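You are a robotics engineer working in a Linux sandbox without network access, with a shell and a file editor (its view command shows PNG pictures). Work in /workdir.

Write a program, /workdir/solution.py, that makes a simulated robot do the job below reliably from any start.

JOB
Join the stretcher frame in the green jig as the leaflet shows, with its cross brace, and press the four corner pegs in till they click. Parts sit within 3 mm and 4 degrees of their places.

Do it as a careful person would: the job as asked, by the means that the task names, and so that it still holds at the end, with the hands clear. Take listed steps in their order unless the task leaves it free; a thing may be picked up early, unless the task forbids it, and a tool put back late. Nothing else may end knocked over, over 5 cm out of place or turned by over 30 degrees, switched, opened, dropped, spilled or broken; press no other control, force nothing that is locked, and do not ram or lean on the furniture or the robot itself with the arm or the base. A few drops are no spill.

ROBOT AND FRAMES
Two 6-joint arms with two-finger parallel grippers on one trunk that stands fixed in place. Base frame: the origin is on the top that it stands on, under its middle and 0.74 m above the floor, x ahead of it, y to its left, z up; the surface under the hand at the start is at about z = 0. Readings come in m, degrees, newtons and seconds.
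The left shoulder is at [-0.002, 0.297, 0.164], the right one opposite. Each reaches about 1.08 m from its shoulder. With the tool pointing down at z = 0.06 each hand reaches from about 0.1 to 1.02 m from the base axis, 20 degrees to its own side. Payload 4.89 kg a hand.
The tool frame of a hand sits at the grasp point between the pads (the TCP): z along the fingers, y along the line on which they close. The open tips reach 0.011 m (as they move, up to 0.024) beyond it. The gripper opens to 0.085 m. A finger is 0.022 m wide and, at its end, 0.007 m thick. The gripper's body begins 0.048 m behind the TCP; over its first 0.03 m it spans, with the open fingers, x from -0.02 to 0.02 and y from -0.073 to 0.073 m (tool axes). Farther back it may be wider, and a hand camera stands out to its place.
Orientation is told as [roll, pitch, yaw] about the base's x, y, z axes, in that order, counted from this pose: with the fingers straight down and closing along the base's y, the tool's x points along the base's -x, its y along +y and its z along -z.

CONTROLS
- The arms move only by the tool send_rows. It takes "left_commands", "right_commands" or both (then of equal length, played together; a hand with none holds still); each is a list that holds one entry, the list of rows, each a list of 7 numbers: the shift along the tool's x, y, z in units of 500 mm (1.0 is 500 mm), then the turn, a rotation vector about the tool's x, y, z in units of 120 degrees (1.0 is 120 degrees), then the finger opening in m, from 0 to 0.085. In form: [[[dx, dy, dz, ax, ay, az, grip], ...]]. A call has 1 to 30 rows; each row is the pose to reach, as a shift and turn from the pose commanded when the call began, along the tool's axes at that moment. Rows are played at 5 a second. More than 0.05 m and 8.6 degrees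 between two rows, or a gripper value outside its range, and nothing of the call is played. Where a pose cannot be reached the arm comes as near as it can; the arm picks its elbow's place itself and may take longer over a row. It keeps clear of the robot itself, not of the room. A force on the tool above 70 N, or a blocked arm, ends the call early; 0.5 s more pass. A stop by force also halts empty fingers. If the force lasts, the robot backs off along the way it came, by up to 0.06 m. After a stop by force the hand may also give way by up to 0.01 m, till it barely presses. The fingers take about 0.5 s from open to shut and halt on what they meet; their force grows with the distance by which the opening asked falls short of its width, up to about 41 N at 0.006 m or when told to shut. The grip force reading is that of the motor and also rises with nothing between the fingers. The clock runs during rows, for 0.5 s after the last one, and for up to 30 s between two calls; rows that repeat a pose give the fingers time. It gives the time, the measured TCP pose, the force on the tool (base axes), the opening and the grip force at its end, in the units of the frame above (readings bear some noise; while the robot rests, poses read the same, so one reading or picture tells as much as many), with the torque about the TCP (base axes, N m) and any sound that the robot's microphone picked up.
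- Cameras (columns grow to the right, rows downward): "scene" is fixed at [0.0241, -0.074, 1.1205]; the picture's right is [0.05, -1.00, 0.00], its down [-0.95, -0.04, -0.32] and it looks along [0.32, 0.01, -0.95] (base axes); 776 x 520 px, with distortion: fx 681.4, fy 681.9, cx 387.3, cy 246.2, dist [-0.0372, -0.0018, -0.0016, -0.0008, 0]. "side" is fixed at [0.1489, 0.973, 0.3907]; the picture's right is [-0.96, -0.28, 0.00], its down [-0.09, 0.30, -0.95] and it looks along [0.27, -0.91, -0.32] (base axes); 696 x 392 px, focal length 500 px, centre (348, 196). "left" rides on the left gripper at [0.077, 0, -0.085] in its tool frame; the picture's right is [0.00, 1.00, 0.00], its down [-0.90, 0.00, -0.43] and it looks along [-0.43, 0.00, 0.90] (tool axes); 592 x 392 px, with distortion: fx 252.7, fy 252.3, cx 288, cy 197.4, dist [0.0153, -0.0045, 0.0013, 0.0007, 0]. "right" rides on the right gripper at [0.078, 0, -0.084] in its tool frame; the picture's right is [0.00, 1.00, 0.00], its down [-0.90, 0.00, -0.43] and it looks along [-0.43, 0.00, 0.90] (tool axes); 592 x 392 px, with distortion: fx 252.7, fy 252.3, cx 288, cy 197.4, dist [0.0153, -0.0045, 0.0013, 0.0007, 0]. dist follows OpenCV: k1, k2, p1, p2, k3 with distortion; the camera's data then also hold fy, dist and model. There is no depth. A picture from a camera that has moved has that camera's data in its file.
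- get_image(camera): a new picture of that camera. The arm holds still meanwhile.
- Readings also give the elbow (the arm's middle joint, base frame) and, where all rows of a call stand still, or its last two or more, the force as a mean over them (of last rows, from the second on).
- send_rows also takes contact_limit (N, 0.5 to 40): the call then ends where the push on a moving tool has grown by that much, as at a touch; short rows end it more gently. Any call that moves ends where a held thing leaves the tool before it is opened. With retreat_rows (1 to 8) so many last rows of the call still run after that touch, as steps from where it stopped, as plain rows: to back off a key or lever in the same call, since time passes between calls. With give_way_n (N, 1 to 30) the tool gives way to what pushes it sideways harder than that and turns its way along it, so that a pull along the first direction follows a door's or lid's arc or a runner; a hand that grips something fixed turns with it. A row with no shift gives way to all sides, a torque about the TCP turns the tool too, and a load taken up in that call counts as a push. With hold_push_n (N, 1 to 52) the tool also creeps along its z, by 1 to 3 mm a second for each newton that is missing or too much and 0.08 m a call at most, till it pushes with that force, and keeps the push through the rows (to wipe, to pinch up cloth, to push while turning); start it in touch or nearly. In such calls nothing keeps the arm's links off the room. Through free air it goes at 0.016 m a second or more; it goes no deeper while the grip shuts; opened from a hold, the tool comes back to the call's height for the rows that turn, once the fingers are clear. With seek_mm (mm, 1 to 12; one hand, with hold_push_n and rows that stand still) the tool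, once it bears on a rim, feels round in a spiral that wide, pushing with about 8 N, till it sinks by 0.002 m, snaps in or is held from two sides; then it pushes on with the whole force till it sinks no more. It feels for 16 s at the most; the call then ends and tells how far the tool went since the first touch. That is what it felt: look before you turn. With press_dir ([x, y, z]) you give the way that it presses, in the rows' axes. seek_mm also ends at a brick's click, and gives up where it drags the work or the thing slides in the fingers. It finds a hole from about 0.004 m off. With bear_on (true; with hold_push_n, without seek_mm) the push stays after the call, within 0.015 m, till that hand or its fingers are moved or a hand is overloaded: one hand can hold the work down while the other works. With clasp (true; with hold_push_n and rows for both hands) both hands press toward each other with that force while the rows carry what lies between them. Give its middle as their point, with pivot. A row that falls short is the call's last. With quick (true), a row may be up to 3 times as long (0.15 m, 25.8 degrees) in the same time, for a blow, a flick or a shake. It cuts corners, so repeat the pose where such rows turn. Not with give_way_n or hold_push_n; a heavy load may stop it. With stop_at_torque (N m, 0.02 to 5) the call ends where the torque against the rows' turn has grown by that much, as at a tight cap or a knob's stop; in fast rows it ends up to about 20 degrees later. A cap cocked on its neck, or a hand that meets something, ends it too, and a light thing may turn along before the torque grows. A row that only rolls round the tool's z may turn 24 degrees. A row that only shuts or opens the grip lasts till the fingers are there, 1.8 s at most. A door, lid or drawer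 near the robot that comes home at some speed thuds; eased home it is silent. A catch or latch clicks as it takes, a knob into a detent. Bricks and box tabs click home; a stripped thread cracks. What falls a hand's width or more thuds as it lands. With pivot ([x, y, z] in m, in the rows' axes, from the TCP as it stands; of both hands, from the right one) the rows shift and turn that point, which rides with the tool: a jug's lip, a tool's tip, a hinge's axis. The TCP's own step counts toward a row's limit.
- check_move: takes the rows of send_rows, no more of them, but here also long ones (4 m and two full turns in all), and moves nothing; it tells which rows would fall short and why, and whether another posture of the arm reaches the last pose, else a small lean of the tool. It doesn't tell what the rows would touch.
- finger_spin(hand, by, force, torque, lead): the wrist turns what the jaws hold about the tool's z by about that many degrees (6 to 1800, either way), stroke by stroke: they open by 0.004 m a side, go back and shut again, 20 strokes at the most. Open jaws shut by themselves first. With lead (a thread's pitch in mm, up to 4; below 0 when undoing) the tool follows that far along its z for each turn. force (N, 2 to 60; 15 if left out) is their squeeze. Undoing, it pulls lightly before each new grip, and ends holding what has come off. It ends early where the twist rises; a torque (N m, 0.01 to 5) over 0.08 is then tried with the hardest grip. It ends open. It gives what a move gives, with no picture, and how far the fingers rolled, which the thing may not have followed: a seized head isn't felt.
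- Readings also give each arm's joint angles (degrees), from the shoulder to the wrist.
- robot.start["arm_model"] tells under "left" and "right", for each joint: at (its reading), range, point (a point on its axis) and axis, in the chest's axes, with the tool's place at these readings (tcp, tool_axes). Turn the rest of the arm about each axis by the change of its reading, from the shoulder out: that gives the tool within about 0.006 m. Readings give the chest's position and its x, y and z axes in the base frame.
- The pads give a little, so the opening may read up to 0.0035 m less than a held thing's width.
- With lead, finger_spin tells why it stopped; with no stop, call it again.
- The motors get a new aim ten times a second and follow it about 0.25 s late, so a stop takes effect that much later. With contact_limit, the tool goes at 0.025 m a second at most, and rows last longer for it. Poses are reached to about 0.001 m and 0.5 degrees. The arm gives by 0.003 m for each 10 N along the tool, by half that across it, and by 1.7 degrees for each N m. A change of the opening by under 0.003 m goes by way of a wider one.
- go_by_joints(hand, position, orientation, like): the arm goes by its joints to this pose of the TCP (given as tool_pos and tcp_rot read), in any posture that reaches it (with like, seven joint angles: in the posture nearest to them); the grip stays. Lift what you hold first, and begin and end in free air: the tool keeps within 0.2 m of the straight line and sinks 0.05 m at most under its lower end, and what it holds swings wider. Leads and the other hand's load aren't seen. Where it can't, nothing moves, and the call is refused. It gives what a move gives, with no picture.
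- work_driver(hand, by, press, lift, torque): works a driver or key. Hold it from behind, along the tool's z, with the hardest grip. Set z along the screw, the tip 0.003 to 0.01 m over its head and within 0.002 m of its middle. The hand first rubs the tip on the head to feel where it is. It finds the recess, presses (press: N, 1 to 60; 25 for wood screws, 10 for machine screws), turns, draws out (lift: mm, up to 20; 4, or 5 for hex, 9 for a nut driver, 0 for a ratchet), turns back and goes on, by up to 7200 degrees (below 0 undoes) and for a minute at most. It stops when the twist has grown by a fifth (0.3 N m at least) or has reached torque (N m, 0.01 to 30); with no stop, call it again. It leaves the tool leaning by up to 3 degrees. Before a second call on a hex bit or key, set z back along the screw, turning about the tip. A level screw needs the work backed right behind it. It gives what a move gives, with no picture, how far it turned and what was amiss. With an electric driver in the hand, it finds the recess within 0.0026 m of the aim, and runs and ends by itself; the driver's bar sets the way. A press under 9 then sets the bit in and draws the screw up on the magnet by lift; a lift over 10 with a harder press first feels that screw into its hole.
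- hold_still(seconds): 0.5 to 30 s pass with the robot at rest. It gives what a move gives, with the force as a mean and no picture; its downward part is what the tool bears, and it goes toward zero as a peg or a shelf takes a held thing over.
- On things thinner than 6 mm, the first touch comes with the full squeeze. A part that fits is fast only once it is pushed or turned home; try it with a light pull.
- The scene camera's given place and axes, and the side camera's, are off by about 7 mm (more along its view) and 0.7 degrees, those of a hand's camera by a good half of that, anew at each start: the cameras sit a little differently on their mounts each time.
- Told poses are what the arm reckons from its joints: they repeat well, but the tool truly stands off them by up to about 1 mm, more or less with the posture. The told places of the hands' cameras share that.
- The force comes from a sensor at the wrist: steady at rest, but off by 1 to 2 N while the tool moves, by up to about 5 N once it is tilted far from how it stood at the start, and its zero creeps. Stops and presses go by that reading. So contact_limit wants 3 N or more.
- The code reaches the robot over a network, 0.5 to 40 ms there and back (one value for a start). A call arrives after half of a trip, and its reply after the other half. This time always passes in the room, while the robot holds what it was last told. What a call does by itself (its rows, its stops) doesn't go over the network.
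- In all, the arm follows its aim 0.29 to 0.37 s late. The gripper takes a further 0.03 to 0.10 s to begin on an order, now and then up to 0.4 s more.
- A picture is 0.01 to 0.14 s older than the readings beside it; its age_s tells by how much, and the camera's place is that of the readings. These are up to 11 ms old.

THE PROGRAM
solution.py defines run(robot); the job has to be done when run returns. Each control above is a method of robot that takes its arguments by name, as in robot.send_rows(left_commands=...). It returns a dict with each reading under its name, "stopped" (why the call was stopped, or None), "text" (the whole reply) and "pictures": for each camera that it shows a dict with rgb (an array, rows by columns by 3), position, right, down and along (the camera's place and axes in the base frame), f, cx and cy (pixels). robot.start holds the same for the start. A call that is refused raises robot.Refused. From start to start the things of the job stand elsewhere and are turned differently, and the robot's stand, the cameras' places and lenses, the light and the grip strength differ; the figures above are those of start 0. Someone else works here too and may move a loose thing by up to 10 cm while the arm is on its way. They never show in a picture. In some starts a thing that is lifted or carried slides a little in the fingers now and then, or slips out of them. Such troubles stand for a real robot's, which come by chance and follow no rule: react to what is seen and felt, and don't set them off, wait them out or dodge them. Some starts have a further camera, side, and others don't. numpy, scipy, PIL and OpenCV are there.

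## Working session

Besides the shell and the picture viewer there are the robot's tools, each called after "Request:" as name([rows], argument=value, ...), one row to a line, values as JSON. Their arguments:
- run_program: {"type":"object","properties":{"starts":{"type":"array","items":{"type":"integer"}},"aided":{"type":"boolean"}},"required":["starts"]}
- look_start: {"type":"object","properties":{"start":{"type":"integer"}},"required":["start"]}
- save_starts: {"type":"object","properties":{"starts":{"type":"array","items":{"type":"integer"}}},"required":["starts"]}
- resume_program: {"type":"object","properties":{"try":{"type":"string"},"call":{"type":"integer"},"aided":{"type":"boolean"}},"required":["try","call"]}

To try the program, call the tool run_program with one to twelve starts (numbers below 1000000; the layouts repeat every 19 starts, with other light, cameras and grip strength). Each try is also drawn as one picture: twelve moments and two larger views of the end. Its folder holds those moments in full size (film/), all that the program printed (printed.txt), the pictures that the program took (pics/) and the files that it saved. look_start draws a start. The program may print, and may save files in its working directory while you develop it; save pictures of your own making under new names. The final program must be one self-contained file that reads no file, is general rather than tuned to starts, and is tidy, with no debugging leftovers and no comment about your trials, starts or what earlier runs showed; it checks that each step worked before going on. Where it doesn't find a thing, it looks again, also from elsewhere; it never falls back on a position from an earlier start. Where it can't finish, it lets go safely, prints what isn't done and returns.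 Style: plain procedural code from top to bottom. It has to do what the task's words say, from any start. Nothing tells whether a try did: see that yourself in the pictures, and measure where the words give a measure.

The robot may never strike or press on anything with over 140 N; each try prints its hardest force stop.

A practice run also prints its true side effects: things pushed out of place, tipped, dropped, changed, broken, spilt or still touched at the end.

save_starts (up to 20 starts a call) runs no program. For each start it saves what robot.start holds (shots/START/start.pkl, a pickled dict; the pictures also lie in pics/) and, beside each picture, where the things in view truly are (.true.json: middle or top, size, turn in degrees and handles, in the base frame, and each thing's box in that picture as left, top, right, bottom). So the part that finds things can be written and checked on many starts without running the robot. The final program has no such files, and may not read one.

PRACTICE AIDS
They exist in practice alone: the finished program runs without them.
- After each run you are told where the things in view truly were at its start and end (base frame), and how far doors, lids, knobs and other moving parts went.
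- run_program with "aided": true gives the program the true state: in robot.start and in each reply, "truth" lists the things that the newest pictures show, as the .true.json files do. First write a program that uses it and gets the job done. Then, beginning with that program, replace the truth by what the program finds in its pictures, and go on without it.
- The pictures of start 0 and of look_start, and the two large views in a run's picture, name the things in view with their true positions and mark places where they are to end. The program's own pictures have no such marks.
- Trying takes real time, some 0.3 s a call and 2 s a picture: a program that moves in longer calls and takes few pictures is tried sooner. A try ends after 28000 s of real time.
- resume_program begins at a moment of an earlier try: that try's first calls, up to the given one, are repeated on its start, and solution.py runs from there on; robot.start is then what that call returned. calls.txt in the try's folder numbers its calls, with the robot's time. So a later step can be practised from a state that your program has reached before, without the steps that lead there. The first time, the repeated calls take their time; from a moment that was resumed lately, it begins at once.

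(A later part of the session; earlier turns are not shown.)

```bash
cd /workdir; cat src/p4_room.py src/p5_parts.py
```

```text
# ---------------------------------------------------------------- the room, the jig and the cameras

MOUNT_SPREAD = np.array([0.005, 0.005, 0.005, 0.008, 0.008, 0.008])
POSE_SPREAD = np.array([0.0004, 0.0004, 0.0004, 0.001, 0.001, 0.001])
MAP_STEP = 0.005
MAP = np.stack(np.meshgrid(np.arange(-0.15, 0.95, MAP_STEP), np.arange(-0.9, 0.9, MAP_STEP), [0.0]), axis=-1)[:, :, 0]


def colour_map(views, height, more, less, limit):
    """Seen from above: up to 1 where one colour outweighs another by the limit, down to -1 where not."""
    total, count = 0, 0
    for view in views:
        pixels = project(view, MAP + (0, 0, height))
        colours, seen = np.log(read_at(view.rgb, pixels) + 10), read_at(view.free, pixels)
        total += seen * np.clip((colours[..., more] - colours[..., less] - limit) * 12, -1, 1)
        count += seen
    return total / np.maximum(count, 1)


def best_rectangle(evidence, half_sizes, rim, headings, allowed=True):
    """The pose of the rectangle with the most evidence in it and the least in the rim round it."""
    ticks = np.arange(-90, 91) * MAP_STEP
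    offsets = np.stack(np.meshgrid(ticks, ticks, [0.0]), axis=-1)[:, :, 0]
    best = -np.inf, None
    for angle in headings:
        local = np.abs(apply(turn("z", -angle), offsets))[..., :2]
        kernel = 2.0 * (local < half_sizes).all(axis=-1) - (local < np.add(half_sizes, rim)).all(axis=-1)
        sums = np.where(allowed, cv2.filter2D(evidence.astype(float), -1, kernel, borderType=cv2.BORDER_CONSTANT), -np.inf)
        if sums.max() > best[0]:
            best = sums.max(), pose(MAP.reshape(-1, 3)[sums.argmax()]) @ turn("z", angle)
    return best[1]


def find_jig(views):
    height = BOARD_HEIGHT + PLATE_HEIGHT
    green = colour_map(views, height, 1, 0, 0.1)
    return thing(JIG, shift(z=height) @ best_rectangle(green, PLATE[1, :2], 0.02, range(0, 180, 3)))


def find_room(world, views):
    """Finds the board under the jig, the leaflet behind it and the walls at the table's edges."""
    wood = colour_map(views, 0.005, 0, 2, 0.48)
    grey = cv2.morphologyEx(-wood, cv2.MORPH_CLOSE, np.ones((9, 9)))
    near_jig = length(MAP - world.jig.pose[:3, 3]) < 0.25
    slab = best_rectangle(grey, SLAB[1, :2], 0.03, range(-12, 13, 2), near_jig)
    world.board = thing(BOARD, shift(z=BOARD_HEIGHT) @ slab)
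    refit(views, world.board, [world.jig], ON_ITS_FACE, (8, 5, 3, 2))

    ahead, aside, _ = apply(inverse(world.board.pose), MAP).transpose(2, 0, 1)
    behind = ahead - SLAB[1, 0]
    strip = best_rectangle(np.where(behind > 0.005, -wood, 0) * np.exp(-5 * behind), (0.02, SHEET[1, 1]), (0, 0.06),
                           [heading(world.board.pose)], (behind > 0.03) & (behind < 0.12) & (np.abs(aside) < 0.3))
    world.leaflet = thing(LEAFLET, strip @ shift(x=-0.02) @ turn("y", LEAFLET_LEAN))
    refit(views, world.leaflet, [world.board, world.jig], np.array([0.005, 0.01, 0.005, 0.01, 0.01, 0.02]))

    beside_leaflet = np.abs(MAP[..., 1] - strip[1, 3]) > SHEET[1, 1] + 0.07
    to_the_right = np.where((aside < -SLAB[1, 1]) & (np.abs(ahead) < 0.3), wood, 0).sum(axis=1)
    to_the_back = np.where((behind > 0) & (np.abs(aside) < 0.55) & beside_leaflet, wood, 0).sum(axis=0)
    world.right_wall = MAP[::-1, 0, 1][np.cumsum(to_the_right[::-1]).argmax()] - 0.025
    world.far_wall = MAP[0, :, 0][np.cumsum(to_the_back).argmax()] + 0.01


VIEW_TURNS = np.array([turn("z", yaw) @ turn("y", pitch) @ turn("x", roll) @ DOWN for yaw, pitch, roll in
                       product(range(0, 360, 15), (-30, -15, 0, 15, 30, 45), (-25, 0, 25))])


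def viewpoints(world, hand, points, distance, earlier):
    """Poses of the tool from which its camera sees the points, each with its worth."""
    mount = world.mounts[hand].pose
    aim = apply(mount, distance * unit(np.array([0, -0.27, 1])))
    tools = pose(points.mean(axis=0)) @ VIEW_TURNS @ pose(-aim)
    postures = postures_for(hand, tools)
    tools, postures = (each[~np.isnan(postures).any(axis=1)] for each in (tools, postures))
    if not len(tools):
        return []
    cameras = tools @ mount
    x, y, z = apply(inverse(cameras), points).transpose(2, 0, 1)
    centres, radii, numbers = arm_spheres(hand, postures, WIDE_OPEN)
    seen = (np.abs(x) < 1.05 * z) & (y > -0.7 * z) & (y < 0.1 * z)
    seen &= ~spheres_in_sight(cameras[:, :3, 3], points, centres[:, numbers < 6], radii[numbers < 6])
    sight = unit(cameras[:, None, :3, 3] - points)
    gain, turned = np.ones(seen.shape), np.ones(len(tools))
    for view in earlier:
        change = length(sight - unit(camera_pose(view)[:3, 3] - points))
        gain = np.minimum(gain, np.where(read_at(view.free, project(view, points)) > 0.5, change, 1).clip(max=1))
        turned = np.minimum(turned, length(cameras[:, :3, 0] - camera_pose(view)[:3, 0]) / 1.4)
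    gain = np.minimum(gain, 0.6) + 0.4 * (gain == 1)
    effort = np.abs(postures - posture(world, hand)) @ (1, 1, 1, 0.5, 0.5, 0.2)
    worth = (seen * gain * np.minimum(sight[..., 2] + 0.15, 1)).mean(axis=1) + 0.15 * turned - 0.0005 * effort
    worth -= 0.25 * (travel_room(world, hand, postures, RESTING) < 0.004)
    usable = (travel_room(world, hand, postures, FOLDED) > 0.004) & (tools[:, 0, 3] > 0.08)
    return [(value, hand, tool) for value, tool in zip(worth[usable], tools[usable])]


def look_at(world, points, distance, earlier=(), hands=HANDS):
    """A picture that shows many of the points, and from another side than the earlier ones."""
    options = [(value - 0.3 * extra, hand, tool) for hand in hands if not world.held[hand] for extra in (0, 0.07, 0.15)
               for value, _, tool in viewpoints(world, hand, points, distance + extra, earlier)]
    for _, hand, tool in sorted(options, key=lambda option: -option[0])[:60:4]:
        try:
            travel(world, hand, tool)
        except NoWay:
            continue
        if world.opening[hand] < WIDE_OPEN:
            set_opening(world, hand, WIDE_OPEN)
        return take_view(world, hand)
    raise Setback("no camera gets a view of that place")


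def patch(centre, half_x, half_y):
    """A grid of points round the origin of a pose."""
    return apply(centre, [(x, y, 0) for x in np.linspace(-half_x, half_x, 6) for y in np.linspace(-half_y, half_y, 6)])


def calibrate(world, hand):
    """Finds how the hand's camera sits on its mount, from pictures of the jig."""
    told, views = world.mounts[hand].pose, []
    for distance in (0.3, 0.2, 0.24, 0.16, 0.2, 0.28, 0.18, 0.24):
        views.append(look_at(world, patch(world.jig.pose, 0.14, 0.115), distance, views, [hand]))
        if agreement(views[-1:], world.jig, [])[0] < 0.3 and len(views) in (1, 5):
            views, world.jig = views[-1:], find_jig(views[-1:])
        world.mounts[hand].pose = told
        adjust(views, [world.jig], [], [([world.jig], ON_ITS_FACE), ([world.mounts[hand]], MOUNT_SPREAD)],
               (20, 14, 9, 6, 4, 3, 2, 2))
        if len(views) >= 4 and min(agreement([view], world.jig, [])[0] for view in views) > 0.55:
            return views
    raise Setback("the %s camera does not show the jig clearly" % hand)


def learn_the_room(world):
    """Finds the fixed things roughly, calibrates the cameras, and finds them again more exactly."""
    first = {camera: make_view(world, camera, picture) for camera, picture in world.readings["pictures"].items()}
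    world.jig, world.room_margin = find_jig([first["scene"]]), 0.035
    find_room(world, [first["scene"]])
    views = calibrate(world, "left") + calibrate(world, "right")
    overview, mount = [first["scene"], take_view(world, "scene")], world.mounts["scene"]
    mount.pose = world.jig.pose @ inverse(nearest_turn(find_jig(overview).pose, world.jig.pose)) @ mount.pose
    adjust(overview, [world.jig], [], [([mount], MOUNT_SPREAD * 2)], (6, 4, 3, 2))
    find_room(world, overview)
    world.room_margin = 0.015
    return views + overview[1:]


def refine_cameras(world, views):
    """Fits mounts, jig and board to all the views, allowing for the arms' small errors of pose."""
    unknowns = [([item], ON_ITS_FACE) for item in (world.jig, world.board)]
    unknowns += [([world.mounts[camera]], MOUNT_SPREAD) for camera in (*HANDS, "scene")]
    unknowns += [([view], POSE_SPREAD) for view in views if view.camera in HANDS]
    adjust(views, [world.jig, world.board], [world.jig] + world.loose, unknowns, (6, 3, 2))


def nearest_turn(place, like):
    """The pose, or the same turned half round, whichever is more like the other."""
    return place if place[:3, 0] @ like[:3, 0] > 0 else place @ turn("z", 180)


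# ---------------------------------------------------------------- finding the loose parts

PART_COUNTS = ((LONG_BAR, 2), (BRACE, 1), (SHORT_BAR, 2), (PEG, 4))
SEARCH_STEP, SEARCH_HEIGHT, DIRECTIONS = 0.0025, 0.025, 8
RESTING_HEIGHTS = (-0.005, 0.0, 0.014, 0.024, 0.034, 0.052)
FAIR_FIT, GOOD_FIT = 0.58, 0.75


def edge_maps(rgb, usable):
    """For each direction of the normal: near 1 on an edge, near 0 a few pixels away from any."""
    across, down = (cv2.Sobel(rgb, -1, *order, ksize=1) for order in ((1, 0), (0, 1)))
    xx, xy, yy = (np.mean(a * b, axis=-1) for a, b in ((across, across), (across, down), (down, down)))
    strength, angle = np.sqrt(xx + yy) / (rgb.mean(axis=-1) + 25), np.arctan2(2 * xy, xx - yy) / 2
    here = np.indices(strength.shape)[::-1].transpose(1, 2, 0)
    step = np.stack([np.cos(angle), np.sin(angle)], axis=-1)
    crest = (strength >= read_at(strength, here + step)) & (strength >= read_at(strength, here - step))
    trust = np.clip((strength - 0.03) / 0.05, 0, 1) * crest * (usable > 0.9)
    maps = []
    for k in range(DIRECTIONS):
        edges = (trust * np.clip(np.cos(2 * angle - 2 * np.pi * k / DIRECTIONS) * 4 - 2.5, 0, 1)).astype(np.float32)
        spread = [weight * cv2.dilate(edges, cv2.getStructuringElement(cv2.MORPH_ELLIPSE, (size, size)))
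                  for size, weight in ((1, 1.0), (3, 0.85), (5, 0.55), (7, 0.25))]
        maps.append(np.max(spread, axis=0))
    return np.stack(maps, axis=-1)


def rough_scores(views, shape, poses):
    """For each pose of the shape, by how much its edge samples find edges in the views."""
    samples, scores = shape.samples, np.zeros(len(poses))
    for view in views:
        if view.edges is None:
            view.edges = (edge_maps(view.rgb, view.free) - 0.35 * view.free[..., None]).astype(np.float16)
        local = (inverse(camera_pose(view)) @ poses).astype(np.float32)
        which, sample = np.nonzero(facing_samples(samples, inverse(local)[:, :3, 3]))
        pixels, ahead = (to_pixels(view, apply(local, samples[:, 0] + step * samples[:, 1])[which, sample])
                         for step in (0, 0.001))
        direction = np.arctan2(*(ahead - pixels).T[::-1]) * DIRECTIONS / np.pi + DIRECTIONS / 2
        column, row = np.clip(pixels.round(), 0, np.array(view.free.shape[::-1]) - 1).astype(int).T
        scores += np.bincount(which, view.edges[row, column, direction.round().astype(int) % DIRECTIONS], len(poses))
    return scores


def seen_from_above(world, view, centre, radius):
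    """The view drawn on a level grid: the grid's points, colours, and where a new part could show."""
    unexplained, eye = view.free.copy(), camera_pose(view)[:3, 3]
    for item in known_things(world):
        samples = visible_samples(view, item, [])
        ends = [project(view, apply(item.pose, samples[:, 0] + step * samples[:, 1])) for step in (-0.011, 0.011)]
        cv2.polylines(unexplained, list(np.stack(ends, axis=1).round().astype(np.int32)), False, 0, 5)
    for step in (0.02, SEARCH_STEP):
        ticks = np.arange(-radius, radius, step)
        grid = np.stack(np.meshgrid(centre[0] + ticks, centre[1] + ticks, [SEARCH_HEIGHT]), axis=-1)[:, :, 0]
        pixels, back = project(view, grid), inverse(world.leaflet.pose)
        usable = ~rays_hit(apply(back, grid.reshape(-1, 3)), apply(back, eye), LEAFLET.boxes, behind=True)
        usable = usable.reshape(grid.shape[:2]) & on_the_table(world, grid) & (unit(eye - grid)[..., 2] > 0.6)
        usable = usable * read_at(unexplained, pixels)
        if step > SEARCH_STEP and usable.any():
            centre = (grid[usable > 0].min(axis=0) + grid[usable > 0].max(axis=0)) / 2
            radius = min(radius, length(grid[usable > 0] - centre).max() + 0.02)
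    return grid, read_at(view.rgb, pixels), usable


def on_the_table(world, points):
    x, y = points[..., 0], points[..., 1]
    return (x > -0.05) & (x < world.far_wall - 0.025) & (y > world.right_wall + 0.04) & (y < world.board.pose[1, 3] + 0.68)


def peaks_of(scores, size, least):
    return np.nonzero((scores >= cv2.dilate(scores, np.ones((size, size)))) & (scores > least))


def peg_hints(grid, rgb, usable):
    """Small reddish spots, as (score, shapes, points)."""
    redness = np.log((rgb[..., 0] + 10) / (rgb[..., 1] + 10)).clip(0.15)
    spots = cv2.GaussianBlur(redness, (0, 0), 1.5) - cv2.GaussianBlur(redness, (0, 0), 6)
    scores = spots * cv2.GaussianBlur(usable, (0, 0), 2)
    return [(scores[k] * 4, (PEG,), grid[k][None]) for k in zip(*peaks_of(scores, 9, 0.06))]


def bar_hints(grid, rgb, usable):
    """Pairs of long parallel edges with cross edges at their ends, as (score, shapes, both ends)."""
    maps, size = cv2.split(edge_maps(rgb, usable)), len(grid)
    hints = []
    for angle in np.arange(0, 180, 2.5):
        rotation = cv2.getRotationMatrix2D((size / 2, size / 2), angle, 1)
        ends, sides = (cv2.warpAffine(maps[(round(angle * DIRECTIONS / 180) + k) % DIRECTIONS], rotation, (size, size))
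                       for k in (0, DIRECTIONS // 2))
        ends = cv2.dilate(cv2.blur(ends, (1, 7)), np.ones((1, 5)))
        for shapes in ((LONG_BAR,), (SHORT_BAR, BRACE)):
            half = round(shapes[0].bounds[1, 0] / SEARCH_STEP)
            lines = cv2.blur(sides, (2 * half, 1))
            scores = np.max([np.minimum(np.roll(lines, gap, 0), np.roll(lines, -gap, 0)) for gap in (4, 5, 6, 7)], axis=0)
            scores *= 0.6 + 0.25 * (np.roll(ends, half, 1) + np.roll(ends, -half, 1))
            for row, column in zip(*peaks_of(scores, 21, 0.3)):
                spot = grid[0, 0] + SEARCH_STEP * np.append(cv2.invertAffineTransform(rotation) @ (column, row, 1), 0)
                hints.append((scores[row, column], shapes, spot + np.outer((-1, 1), radial(angle)) * half * SEARCH_STEP))
    return hints


def on_sight_line(eye, point, height):
    return eye + (point - eye) * (height - eye[2]) / (point[2] - eye[2])


def guesses_for(shape, eye, points):
    """The ways in which the shape could lie so that it shows at the points."""
    guesses = []
    if shape is PEG:
        stances = [(np.eye(4), SHAFT_LENGTH), (turn("x", 180), HEAD_HEIGHT)]
        stances += [(turn("z", angle) @ turn("x", 90), HEAD_RADIUS) for angle in range(0, 360, 30)]
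        for (rotation, height), base in product(stances, RESTING_HEIGHTS[1:]):
            head = on_sight_line(eye, points[0], base + height + rotation[2, 2] * 0.004)
            guesses.append(pose(head) @ rotation @ shift(z=-0.004))
        return np.array(guesses)
    for roll, bases in product(range(0, 360, 45), product(RESTING_HEIGHTS, repeat=2)):
        half = np.abs(radial(roll)[:2]) @ shape.bounds[1, :0:-1]
        first, second = (on_sight_line(eye, point, base + 1.6 * half) - 0.6 * half * UP for point, base in zip(points, bases))
        along = unit(second - first)
        across = unit(np.cross(UP, along))
        guesses.append(pose((first + second) / 2, np.transpose([along, across, np.cross(along, across)])) @ turn("x", roll))
    return np.array(guesses)


def likely_poses(views, shape, guesses):
    """The best few different poses, from a random search round the guesses."""
    generator = np.random.default_rng(0)
    spread = np.array((0.002, 0.002, 0.002, 0.1, 0.1, 0) if shape is PEG else (0.006, 0.004, 0.003, 0.06, 0.01, 0.015))
    for copies, keep, scale in ((5, 40, 1.0), (15, 30, 0.7), (15, 30, 0.4)):
        twists = generator.normal(0, 1, (len(guesses) * copies, 6)) * spread * scale
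        twists[::copies] = 0
        nudges = np.tile(np.eye(4), (len(twists), 1, 1))
        nudges[:, :3, :3], nudges[:, :3, 3] = Rotation.from_rotvec(twists[:, 3:]).as_matrix(), twists[:, :3]
        guesses = np.repeat(guesses, copies, axis=0) @ nudges
        guesses = guesses[np.argsort(-rough_scores(views, shape, guesses))]
        stance = np.round(guesses[:, :3, 2] * 1.4) @ (1, 3, 9)
        rank = np.array([np.sum(stance[:k] == stance[k]) for k in range(len(guesses))])
        guesses, rank = guesses[rank < keep // 4][:keep], rank[rank < keep // 4][:keep]
    return guesses[rank == 0][:3]


def best_views(views, item, count):
    """The views that show the item best."""
    points = apply(item.pose, item.shape.samples[::5, 0])

    def worth(view):
        sight = camera_pose(view)[:3, 3] - item.pose[:3, 3]
        return read_at(view.free, project(view, points)).mean() * np.sqrt(view.focal[0] / length(sight)) * sight[2] / length(sight)
    ranked = sorted(views, key=worth, reverse=True)[:count]
    return [view for view in ranked if worth(view) > 0.35 * worth(ranked[0])]


def lying_spread(part):
    """How the pose of a resting part may be wrong: hardly at all in height and slope if it lies flat."""
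    upright = np.abs(part.pose[2, :3])
    if upright.max() < 0.9999:
        return np.array([0.01, 0.01, 0.01, 0.05, 0.05, 0.05])
    return np.concatenate([np.where(upright > 0.9, 0.0002, 0.01), np.where(upright > 0.9, 0.15, 0.002)])


def lay_flat(world, part):
    """Puts a part that nearly lies flat on something exactly so. Tells whether it rests on anything."""
    others, surface = known_things(world, part), part.shape.surface
    axis = np.abs(part.pose[2, :3]).argmax()
    top = part.pose[:3, axis] * np.sign(part.pose[2, axis])
    if part.shape is PEG and axis < 2:
        top = unit(UP - part.pose[2, 2] * part.pose[:3, 2])
        part.pose = pose(part.pose[:3, 3], np.transpose([top, np.cross(part.pose[:3, 2], top), part.pose[:3, 2]]))
    level = pose(part.pose[:3, 3], Rotation.from_rotvec(np.cross(top, UP)).as_matrix() @ part.pose[:3, :3])
    drops = np.arange(-0.006, 0.0061, 0.0005)
    gaps = distance_to_things(apply(level, surface) + drops[:, None, None] * UP, others).min(axis=1)
    swing = length(apply(level, surface) - apply(part.pose, surface)).max()
    if swing < 0.0045 and gaps[0] < 0 < gaps[-1]:
        part.pose = shift(z=np.interp(0, np.maximum.accumulate(gaps), drops)) @ level
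        return True
    points = apply(part.pose, surface)
    gaps = distance_to_things(points, others)
    return abs(gaps.min()) < 0.0045 and np.ptp(points[gaps < 0.0045, 2]) > 0.006


def follow_hint(world, views, eye, shapes, points):
    """The part that explains a hint best, or None."""
    found, others = [], known_things(world)
    for shape in shapes:
        guesses = guesses_for(shape, eye, points)
        chosen = best_views(views, thing(shape, guesses[7]), 4)
        for place in likely_poses(chosen[:3], shape, guesses) if len(chosen) > 1 else ():
            part = thing(shape, place)
            if refit(chosen, part, others, reaches=(4, 3, 2))[0] > 0.4 and lay_flat(world, part):
                part.fit, count = refit(chosen, part, others, lying_spread(part), (3, 2))
                part.merit = (part.fit - 0.45) * count
                lay_flat(world, part)
                found += [part] if part.fit > FAIR_FIT and part.merit > 12 else []
    return max(found, key=lambda part: part.merit, default=None)


def is_missing(world, shape):
    have = [part for part in world.joined + world.loose + list(world.held.values()) if part and part.shape is shape]
    return any(kind is shape and len(have) < count for kind, count in PART_COUNTS)


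def is_taken(world, points):
    """Whether a known part lies at one of the points."""
    return any(box_distance(apply(inverse(part.pose), points), part.shape.boxes).min() < 0.004
               for part in world.loose + world.joined)


def search_views(world, views, centre, radius, more_views=()):
    """Adds the missing parts that the views show round the centre to the loose parts."""
    hints = []
    for view in views:
        above = seen_from_above(world, view, centre, radius)
        bars = bar_hints(*above) if any(is_missing(world, shape) for shape in (LONG_BAR, SHORT_BAR, BRACE)) else []
        hints += [(*hint, camera_pose(view)[:3, 3]) for hint in peg_hints(*above) + bars]
    tried, doubtful = [], []
    for _, shapes, points, eye in sorted(hints, key=lambda hint: -hint[0]):
        middle = points.mean(axis=0)
        repeats = [other for kinds, spot, other in tried if kinds[0] is shapes[0] and length(spot - middle) < 0.03]
        if (not any(is_missing(world, shape) for shape in shapes) or len(tried) > 36 or len(repeats) > 1
                or any(length(other - eye) < 0.01 for other in repeats)
                or is_taken(world, np.array([on_sight_line(eye, middle, z) for z in np.arange(0, 0.07, 0.005)]))):
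            continue
        tried.append((shapes, middle, eye))
        part = follow_hint(world, [*views, *more_views], eye, shapes, points)
        if part and part.fit > GOOD_FIT and is_missing(world, part.shape) and not is_taken(world, part.pose[None, :3, 3]):
            world.loose.append(part)
        elif part:
            doubtful.append(part)
    for part in sorted(doubtful, key=lambda part: -part.fit):
        if is_missing(world, part.shape) and not is_taken(world, part.pose[None, :3, 3]):
            world.loose.append(part)


def part_points(part):
    low, high = part.shape.bounds[:, 0] * 1.15
    return apply(part.pose, [(x, y, 0) for x in np.linspace(low, high, 7) for y in (-0.02, 0.02)])


def forget_moved_parts(world, views):
    """Strikes out the loose parts that the views should show and do not."""
    for part in list(world.loose):
        trial = thing(part.shape, part.pose)
        share, count = refit(views, trial, known_things(world, part), lying_spread(part) * 0.3, (5, 3, 2))
        if share < 0.4 and count > (14 if part.shape is PEG else 35):
            world.loose = [other for other in world.loose if other is not part]
            world.last_seen[part.shape.name] = part.pose[:3, 3]


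def search_round(world, centre, reach, distance):
    """Looks at a place from two sides and brings the loose parts there up to date."""
    views = []
    for _ in range(2):
        views.append(look_at(world, patch(shift(*centre[:2], 0.02), reach, reach), distance, views))
    forget_moved_parts(world, views)
    search_views(world, views, centre, reach + 0.2)


def survey(world, earlier, distance):
    """Looks over the table, zone by zone, and finds the loose parts."""
    views = []
    for x, y, half_x, half_y in ((0.02, 0.38, 0.2, 0.2), (0.08, -0.38, 0.18, 0.2), (-0.16, -0.22, 0.1, 0.22)):
        for _ in range(2):
            views.append(look_at(world, patch(world.board.pose @ shift(x, y), half_x, half_y), distance, views))
    views.append(take_view(world, "scene"))
    if earlier:
        refine_cameras(world, earlier + views)
    forget_moved_parts(world, views[-1:])
    search_views(world, views, world.board.pose[:3, 3], 0.7, earlier)


def loose_of(world, shape):
    return sorted((part for part in world.loose if part.shape is shape),
                  key=lambda part: part.tries + length(part.pose[:3, 3] - world.jig.pose[:3, 3]))


def search_for(world, shape):
    """Looks for a lost part: where it was last seen, then all over the table, then piece by piece."""
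    board = world.board.pose
    if shape.name in world.last_seen:
        for reach, distance in ((0.1, 0.24), (0.17, 0.3)):
            if not loose_of(world, shape):
                search_round(world, world.last_seen[shape.name], reach, distance)
    if not loose_of(world, shape):
        survey(world, [], 0.26)
    for y, x in product((-0.22, 0, -0.46, 0.22, 0.46), (-0.02, -0.22, 0.2)):
        if not loose_of(world, shape) and on_the_table(world, apply(board, (x, y, 0))) and (x < 0.1 or abs(y) > 0.2):
            search_round(world, apply(board, (x, y, 0)), 0.12, 0.22)
    if not loose_of(world, shape):
        raise Setback("a %s cannot be found" % shape.name)


def find_part(world, shape):
    """A loose part of that shape, newly measured from close by."""
    for _ in range(4):
        if not loose_of(world, shape):
            search_for(world, shape)
        old, views = loose_of(world, shape)[0], []
        for _ in range(2):
            views.append(look_at(world, part_points(old), 0.17 if shape is PEG else 0.2, views))
        world.loose = [part for part in world.loose if part is not old]
        world.last_seen[shape.name] = old.pose[:3, 3]
        forget_moved_parts(world, views)
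        ends = [(0, 0, 0.004)] if shape is PEG else [(x, 0, 0.003) for x in shape.bounds[:, 0]]
        part = follow_hint(world, views, camera_pose(views[-1])[:3, 3], (shape,), apply(old.pose, ends))
        found = part is not None and part.fit > 0.65 and not is_taken(world, part.pose[None, :3, 3])
        if found:
            part.tries = old.tries + 1
            world.loose.append(part)
        if any(is_missing(world, kind) for kind, _ in PART_COUNTS):
            search_views(world, views, old.pose[:3, 3], 0.3)
        if found:
            return part
    raise Setback("the %s cannot be made out" % shape.name)
```

```bash
cd /workdir; cat src/p6_grasps.py; cat lib.py dbg_common.py explore1.py t_plan.py t_scan.py truth.py
```

```text
# ---------------------------------------------------------------- choosing grasps
# A grasp is the tool's pose in the part's frame, the width between the pads, and a cost.

def pad_pose(width, pitch, lowest, corner=0.0):
    """The tool coming down z, pitched about its closing line, with its lowest corner at a height."""
    slant = np.sin(np.radians(pitch))
    rise = 0.011 * abs(slant) - corner * abs(slant)
    return (shift(z=lowest + rise) @ turn("y", pitch) @ shift(x=-corner * np.sign(slant))
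            @ DOWN @ shift(z=-fingertip_reach(width)))


def bar_grasps(shape):
    half_length, half_width, half_height = shape.bounds[1]
    offsets = (-0.05, -0.035, 0.035, 0.05, -0.075, 0.075) if shape is LONG_BAR else (-0.012, -0.03, -0.052, 0.012, 0.03, 0.052)
    grasps = []
    for roll, offset, pitch, depth in product((0, 90, 180, 270), offsets, (0, -15, 15, -30, 30), (0.0145, 0.0105)):
        top, width = (half_width, 2 * half_height) if roll % 180 else (half_height, 2 * half_width)
        tool = turn("x", roll) @ shift(x=offset) @ pad_pose(width, pitch, top - depth)
        x, _, z = apply(inverse(tool), (LAP * (shape is LONG_BAR) - half_length, 0, 0)) - (0.077, 0, -0.085)
        end_out_of_sight = x > 0.17 * z
        cost = abs(offset) * 10 + abs(pitch) / 25 + (depth < 0.012) + 3 * end_out_of_sight
        grasps.append(Record(pose=tool, width=width, cost=cost))
    return grasps


def peg_grasps():
    head, shaft = 2 * HEAD_RADIUS, 2 * SHAFT_RADIUS
    grasps = [Record(pose=pad_pose(head, pitch, 0.002, abs(pitch) / 6000), width=head, cost=abs(pitch) / 15)
              for pitch in (0, -10, 10, -20, 20, -30, 30)]
    grasps += [Record(pose=turn("y", 180) @ pad_pose(shaft, pitch, 0.004, abs(pitch) / 6000), width=shaft, cost=abs(pitch) / 15)
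               for pitch in (0, -15, 15, -30, 30)]
    grasps += [Record(pose=turn("y", side) @ shift(x=np.sign(side) * 0.0145) @ pad_pose(shaft, pitch, -0.0055),
                      width=shaft, cost=abs(pitch) / 10)
               for side in (-90, 90) for pitch in (0, np.sign(side) * 12)]
    return grasps


MEETING_GAP = 0.09
GRASPS = {shape.name: peg_grasps() if shape is PEG else bar_grasps(shape) for shape, _ in PART_COUNTS}


def same_poses(shape, place):
    """The poses in which the shape fills the same space."""
    return place @ np.array([turn("z", angle) for angle in range(0, 360, 15 if shape is PEG else 180)])


def gripper_points(opening):
    boxes = gripper_boxes(opening)
    fingers = boxes[:, 1, 2] > -0.001
    return np.concatenate([surface_points(boxes[fingers], 0.007), surface_points(boxes[~fingers], 0.018),
                           surface_points(WRIST_AND_CAMERA, 0.018)])


def finger_room(tools, opening, things):
    """For each pose of the tool, how far the gripper stays from the table and the things."""
    return distance_to_things(apply(tools, gripper_points(opening)), things).min(axis=-1)


def raised(tool, height):
    """The tool drawn up by a height, square to its closing line so that the fingers pass the part."""
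    way = unit(UP - tool[..., 2:3, 1] * tool[..., :3, 1])
    lifted = np.array(tool)
    lifted[..., :3, 3] += way * (height / np.maximum(way[..., 2], 0.5))[..., None]
    return lifted


def over(tool):
    """The pose above a grasp from which the tool can travel."""
    return raised(tool, np.maximum(TRAVEL_HEIGHT + 0.04 - tool[..., 2, 3], 0.04))


def access_costs(world, hand, shape, grasp, tools, things):
    """For each pose of the tool, the cost of coming down to it with that grasp, and the opening for it."""
    costs, openings = np.full(len(tools), np.inf), np.zeros(len(tools))
    chosen = np.flatnonzero((tools[:, 2, 2] < -0.55) & ~np.isnan(postures_for(hand, tools)).any(axis=1))
    if not len(chosen):
        return costs, openings
    ways = np.array([tools[chosen], raised(tools[chosen], np.full(len(chosen), 0.02)), over(tools[chosen])])
    postures, load = postures_for(hand, ways), thing(shape, inverse(grasp.pose))
    rooms = [spare_room(world, hand, postures, aside, load).reshape(3, -1).min(axis=0) for aside in (RESTING, FOLDED)]
    room = np.maximum(*rooms)
    base = (1.5 * (rooms[0] < 0.002) + 40 * np.maximum(0.025 - room, 0) + 3 * (1 + tools[chosen, 2, 2])
            + 0.002 * np.abs(postures[:len(chosen), 5]))
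    fine = room > 0.002
    for play_each_side, penalty in ((0.007, 0), (0.003, 1.5)) if fine.any() else ():
        opening = grasp.width + 2 * play_each_side
        clear = finger_room(ways[:2, fine], opening, things).min(axis=0)
        cost = np.where(clear > 0.001, base[fine] + penalty + 400 * np.maximum(0.003 - clear, 0), np.inf)
        better = cost < costs[chosen[fine]]
        costs[chosen[fine][better]], openings[chosen[fine][better]] = cost[better], opening
    return costs, openings


def best_access(world, hand, shape, grasp, places, things):
    """The cheapest way to hold a part with that grasp at one of the places, or None."""
    poses = np.concatenate([same_poses(shape, place) for place in places])
    costs, openings = access_costs(world, hand, shape, grasp, poses @ grasp.pose, things)
    best = costs.argmin()
    if np.isinf(costs[best]):
        return None
    return Record(hand=hand, grasp=grasp, pose=poses[best], opening=openings[best], cost=costs[best] + grasp.cost,
                  place=best * len(places) // len(poses))


def accesses(world, hand, shape, places, things):
    options = [best_access(world, hand, shape, grasp, places, things) for grasp in GRASPS[shape.name]]
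    return sorted((option for option in options if option), key=lambda option: option.cost)


def gripper_thing(tool, opening):
    return thing(make_shape("gripper", np.concatenate([gripper_boxes(opening), WRIST_AND_CAMERA]), []), tool)


def plan_meeting(world, giver, shape, held, takings):
    """Where the giver should hold the part out, and how the other hand should take it; or None."""
    taker, generator, best = OTHER[giver], np.random.default_rng(0), None
    blocker = [gripper_thing(shift(z=1) @ held.pose @ shift(z=-back), held.width + 0.012) for back in (0, 0.03)]
    pairs = []
    for taking in takings:
        grasps = same_poses(shape, np.eye(4))[::3 if shape is PEG else 1] @ taking.grasp.pose
        ways = shift(z=1) @ np.array([grasps @ shift(z=-back) for back in (0, 0.03, 0.06)])
        clear = finger_room(ways, taking.grasp.width + 0.014, blocker).min(axis=0)
        pairs += [(taking.cost + 60 * max(0.02 - room, 0), taking.grasp, grasp)
                  for room, grasp in zip(clear, grasps) if room > 0.004]
    count = 5000
    poses = np.tile(np.eye(4), (count, 1, 1))
    poses[:, :3, :3] = Rotation.from_quat(generator.normal(size=(count, 4))).as_matrix()
    poses[:, :3, 3] = generator.uniform((-0.17, -0.25, 0.12), (0.05, 0.25, 0.3), (count, 3)) + world.board.pose[:3, 3]
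    for cost, grasp, taken in sorted(pairs, key=lambda pair: pair[0])[:10]:
        postures = [postures_for(hand, poses @ tool @ shift(z=-back))
                    for hand, tool in ((giver, held.pose), (taker, taken)) for back in (0, MEETING_GAP)]
        fine = np.flatnonzero(((np.array(postures) > JOINT_LOW) & (np.array(postures) < JOINT_HIGH)).all(axis=(0, 2)))[:200]
        if not len(fine):
            continue
        gives, takes = [each[fine] for each in postures[:2]], [each[fine] for each in postures[2:]]
        room = np.min([spare_room(world, giver, each, takes[0], thing(shape, inverse(held.pose)), True) for each in gives]
                      + [spare_room(world, taker, each, gives[0], thing(shape, inverse(taken)), True) for each in takes], axis=0)
        lowest = np.min([arm_spheres(hand, each, 0.05)[0][:, 20:, 2].min(axis=1)
                         for hand, group in ((giver, gives), (taker, takes)) for each in group], axis=0)
        effort = np.abs(gives[0] - RESTING).sum(axis=1) + np.abs(takes[0] - RESTING).sum(axis=1)
        total = cost + 60 * np.maximum(0.03 - room, 0) + 0.003 * effort + 6 * poses[fine, 2, 3]
        total[(room < 0.003) | (lowest < TRAVEL_HEIGHT + 0.045)] = np.inf
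        if total.min() < (best.cost if best else np.inf):
            best = Record(cost=total.min(), pose=poses[fine[total.argmin()]], taken=taken, width=grasp.width)
    return best


def plan_pick(world, part, places):
    """How to pick the part up so that it can go to one of the places, straight or by the other hand."""
    things = known_things(world, part)
    picks = [pick for hand in HANDS for pick in accesses(world, hand, part.shape, [part.pose], things)]
    placings = {hand: accesses(world, hand, part.shape, places, things) for hand in HANDS}
    direct = [(pick.cost + placing.cost, pick) for pick in picks for placing in placings[pick.hand]
              if placing.grasp is pick.grasp]
    if direct:
        return min(direct, key=lambda option: option[0])[1]
    for pick in sorted(picks, key=lambda option: option.cost)[:12]:
        if plan_meeting(world, pick.hand, part.shape, pick.grasp, placings[OTHER[pick.hand]]):
            return pick
    raise Setback("the %s cannot be gripped where it lies" % part.shape.name)


import glob as _g
exec(''.join(open(f).read() for f in sorted(_g.glob('/workdir/src/p*.py'))))
np.set_printoptions(precision=4,suppress=True,linewidth=200)
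def blank(readings):
    return Record(robot=None,readings=readings,opening={h:0.085 for h in HANDS},held={h:None for h in HANDS},heard='',mounts={},joined=[],loose=[],room_margin=0.015)
def draw(view,items,scale=1.5,others=None):
    im=np.clip(view.rgb[:,:,::-1]*(0.6+0.4*view.free[...,None]),0,255).astype(np.uint8)
    im=cv2.resize(im,None,fx=scale,fy=scale,interpolation=cv2.INTER_CUBIC)
    for it in items:
        m=match_edges(view,it,items if others is None else others,2)
        if not m: continue
        px=project(view,apply(it.pose,m.points)); ok=m.trust*np.exp(-(m.offsets/1.3)**4)>0.5
        for p,o in zip(px,ok): cv2.circle(im,tuple(((p+0.5)*scale-0.5).round().astype(int).tolist()),1,(255,255,0) if o else (0,0,255),-1)
    return im
def sheet(ims,cols,path='/workdir/tmp/a.png'):
    h=max(i.shape[0] for i in ims); w=max(i.shape[1] for i in ims)
    ims=[cv2.copyMakeBorder(i,0,h-i.shape[0],0,w-i.shape[1],0) for i in ims]
    while len(ims)%cols: ims.append(ims[0]*0)
    cv2.imwrite(path,np.vstack([np.hstack(ims[i:i+cols]) for i in range(0,len(ims),cols)]))
import pickle,time,truth as TR
def load(path):
    L,mounts,poses,rw,fw=pickle.load(open(path+'/log.pkl','rb'))[:5]
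    w=blank(None); w.mounts={k:Record(pose=p) for k,p in mounts.items()}
    w.jig=thing(JIG,poses['jig']); w.board=thing(BOARD,poses['board']); w.leaflet=thing(LEAFLET,poses['leaflet']); w.right_wall=rw; w.far_wall=fw
    V=[]
    for k,l in enumerate(L):
        w.readings=l['rd']; p=dict(l['pic']); p['rgb']=cv2.imdecode(np.frombuffer(l['png'],np.uint8),1)
        V.append(make_view(w,l['cam'],p)); V[-1].number=k
    return w,V
NAMES={'long bar':'long stretcher bar','short bar':'short stretcher bar','cross brace':'cross brace','peg':'corner peg'}
def compare(parts,s):
    T=[t for t in TR.truth(s%19) if t['name'] in NAMES.values()]
    for p in parts:
        c=apply(p.pose,p.shape.bounds.mean(0)); t=min(T,key=lambda t:length(c-t['centre'])+(t['name']!=NAMES[p.shape.name])*0.01); t['hit']=1
        e=(c-t['centre'])*1000; tilt=np.degrees(np.arccos(np.clip(p.pose[2,2],-1,1)))
        bad=length(e)>3 or abs(tilt-t['tilt'])>8 or t['name']!=NAMES[p.shape.name]
        print('  ','BAD' if bad else '   ',p.shape.name,c.round(3),'err',e.round(1),'tilt',round(tilt),t['tilt'],'fit',round(getattr(p,'fit',0),2))
    for t in T:
        if 'hit' not in t: print('   MISSED',t['name'],t['centre'],t['tilt'])
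def true_world(s):
    st=TR.start(s); w=blank(st); w.last_seen={}; T=TR.truth(s); g=lambda n:[t for t in T if t['name']==n]
    for c,p in st['pictures'].items(): make_view(w,c,p)
    b=np.array((g('stretcher work board') or [dict(centre=[.359,.098,0])])[0]['centre']); l=(g('stretcher leaflet') or [dict(centre=[.634,.133])])[0]['centre']; j=g('stretcher jig')[0]
    w.board=thing(BOARD,shift(b[0],b[1],.014)); w.jig=thing(JIG,shift(*j['centre'][:2],.034)@turn('z',j['yaw']))
    w.leaflet=thing(LEAFLET,shift(l[0]-.0965,l[1],.005)@turn('y',30)); w.right_wall=b[1]-.645; w.far_wall=b[0]+.375
    for t in T:
        for sh,_ in PART_COUNTS:
            if NAMES[sh.name]!=t['name']: continue
            P=shift(*t['centre'])@turn('z',t['yaw']); opts=[P@turn(a,k*t['tilt']) for a in ('x','y') for k in (1,-1)]
            if sh is PEG: opts=[o@shift(z=.0025) for o in opts]
            if t['tilt']==90: opts=opts[:2]
            def bad(o): return abs(distance_to_things(apply(o,sh.surface),[w.board,w.jig]).min())
            p=thing(sh,min(opts,key=bad)); lay_flat(w,p); p.true=t; w.loose.append(p)
    return w

# ======== development only
import pickle as _pk, time as _tm
np.set_printoptions(precision=4,suppress=True,linewidth=200)
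_LOG=[]
_make_view=make_view
def make_view(world,camera,picture):
    v=_make_view(world,camera,picture); v.number=len(_LOG)
    _LOG.append(dict(cam=camera,pic={k:x for k,x in picture.items() if k!='rgb'},png=cv2.imencode('.png',np.asarray(picture['rgb']))[1].tobytes(),rd={k:x for k,x in world.readings.items() if k not in('pictures','arm_model','text')}))
    return v
_play=play
def play(world,hand,tools,**options):
    a=tool_pose(world,hand); r=_play(world,hand,tools,**options)
    d=apart(tool_pose(world,hand),tools[-1])
    if (r and not options) or (not r and (d[0]>0.002 or d[1]>1)):
        print('PLAY',hand,len(tools),'short by',np.round(d,4),'joints',world.readings[hand+'_joint angles'],'other',posture(world,OTHER[hand]).round(),'\n  ',world.readings['text'][:500].replace('\n',' | '))
        print('   path',postures_for(hand,np.array([a]+list(tools)))[::3].round().tolist())
    return r
def run(robot):
    world=Record(robot=robot,readings=robot.start,opening={h:WIDE_OPEN for h in HANDS},held={h:None for h in HANDS},heard='',mounts={},joined=[],loose=[])
    t0=_tm.process_time()
    try:
        views=learn_the_room(world)
        print('jig',world.jig.pose[:3,3],heading(world.jig.pose),[round(agreement([v],world.jig,[])[0],2) for v in views])
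        print('board',world.board.pose[:3,3],heading(world.board.pose),'leaflet',world.leaflet.pose[:3,3],'walls',world.right_wall,world.far_wall,'t',world.readings['t'],'cpu',_tm.process_time()-t0)
        n=len(_LOG)
        for x,y,hx,hy in ((0,-0.38,0.22,0.2),(-0.2,-0.2,0.09,0.2),(0.12,-0.38,0.14,0.2),(0,0.38,0.22,0.2),(-0.2,0.15,0.09,0.15)):
            P=patch(world.board.pose@shift(x,y),hx,hy)
            for k in range(2):
                views.append(look_at(world,P,0.3,[v for v in views if v.camera!='scene']))
                print('look',x,y,views[-1].camera,camera_pose(views[-1])[:3,3],posture(world,views[-1].camera).round(),world.readings['t'])
        take_view(world,'scene')
    finally:
        world.robot=None; world.readings=None
        _pk.dump((_LOG,{k:m.pose for k,m in world.mounts.items()},{k:getattr(world,k).pose for k in('jig','board','leaflet')},world.right_wall,world.far_wall),open('log.pkl','wb'))
        print('cpu',_tm.process_time()-t0)
from lib import *
import sys
for s in map(int,sys.argv[1:]):
    w=true_world(s); J=w.jig.pose; print('start',s)
    pl={'long bar':[J@shift(0,y*CORNER_Y,.009) for y in (1,-1)],'cross brace':[J@shift(0,0,.009)@turn('z',90)],'short bar':[J@shift(x*CORNER_X,0,.009)@turn('z',90) for x in (1,-1)],
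        'peg':[J@shift(x*CORNER_X,y*CORNER_Y,.018) for x in (1,-1) for y in (1,-1)]}
    for sh,n in PART_COUNTS:
        for p in loose_of(w,sh):
            t0=time.time(); places=pl[sh.name]
            try:
                k=plan_pick(w,p,places); things=known_things(w,p)
                a=best_access(w,k.hand,sh,k.grasp,places,things)
                if a: msg='direct %.1f'%a.cost; i=a.place
                else:
                    tk=accesses(w,OTHER[k.hand],sh,places,things); m=plan_meeting(w,k.hand,sh,k.grasp,tk); i=tk[0].place
                    msg='MEET %.1f %s %s %s'%(m.cost,m.pose[:3,3].round(2),postures_for(k.hand,m.pose@k.grasp.pose)[0].round(),postures_for(OTHER[k.hand],m.pose@m.taken)[0].round())
                T=k.pose@k.grasp.pose
                print('  ',sh.name,p.true['centre'],p.true['tilt'],k.hand,'cost %.1f tilt %.0f open %.0f'%(k.cost,np.degrees(np.arccos(-T[2,2].clip(-1,1))),(k.opening-k.grasp.width)*500),msg,'%.1fs'%(time.time()-t0))
            except Setback as e: print('  FAIL',sh.name,p.true,e); i=0
            w.loose=[q for q in w.loose if q is not p]; w.joined.append(thing(sh,places.pop(i)))
from lib import *
import sys
for path in sys.argv[1:]:
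    s=int(path.split('start')[1]); w,V=load('runs/'+path); t0=time.time()
    refit(V[4:],w.board,[w.jig],ON_ITS_FACE,(14,10,6,3,2))
    search_views(w,V[12:],w.board.pose[:3,3],0.7,V[4:12])
    print(path,len(V),round(time.time()-t0,1)); compare(w.loose,s)
import json,glob,numpy as np,pickle
def truth(s):
    T={}
    for f in glob.glob(f'/workdir/shots/{s}/pics/*.true.json'):
        for t in json.load(open(f))['things']: T[(t['name'],tuple(t['centre']))]=t
    return list(T.values())
def start(s): return pickle.load(open(f'/workdir/shots/{s}/start.pkl','rb'))
```

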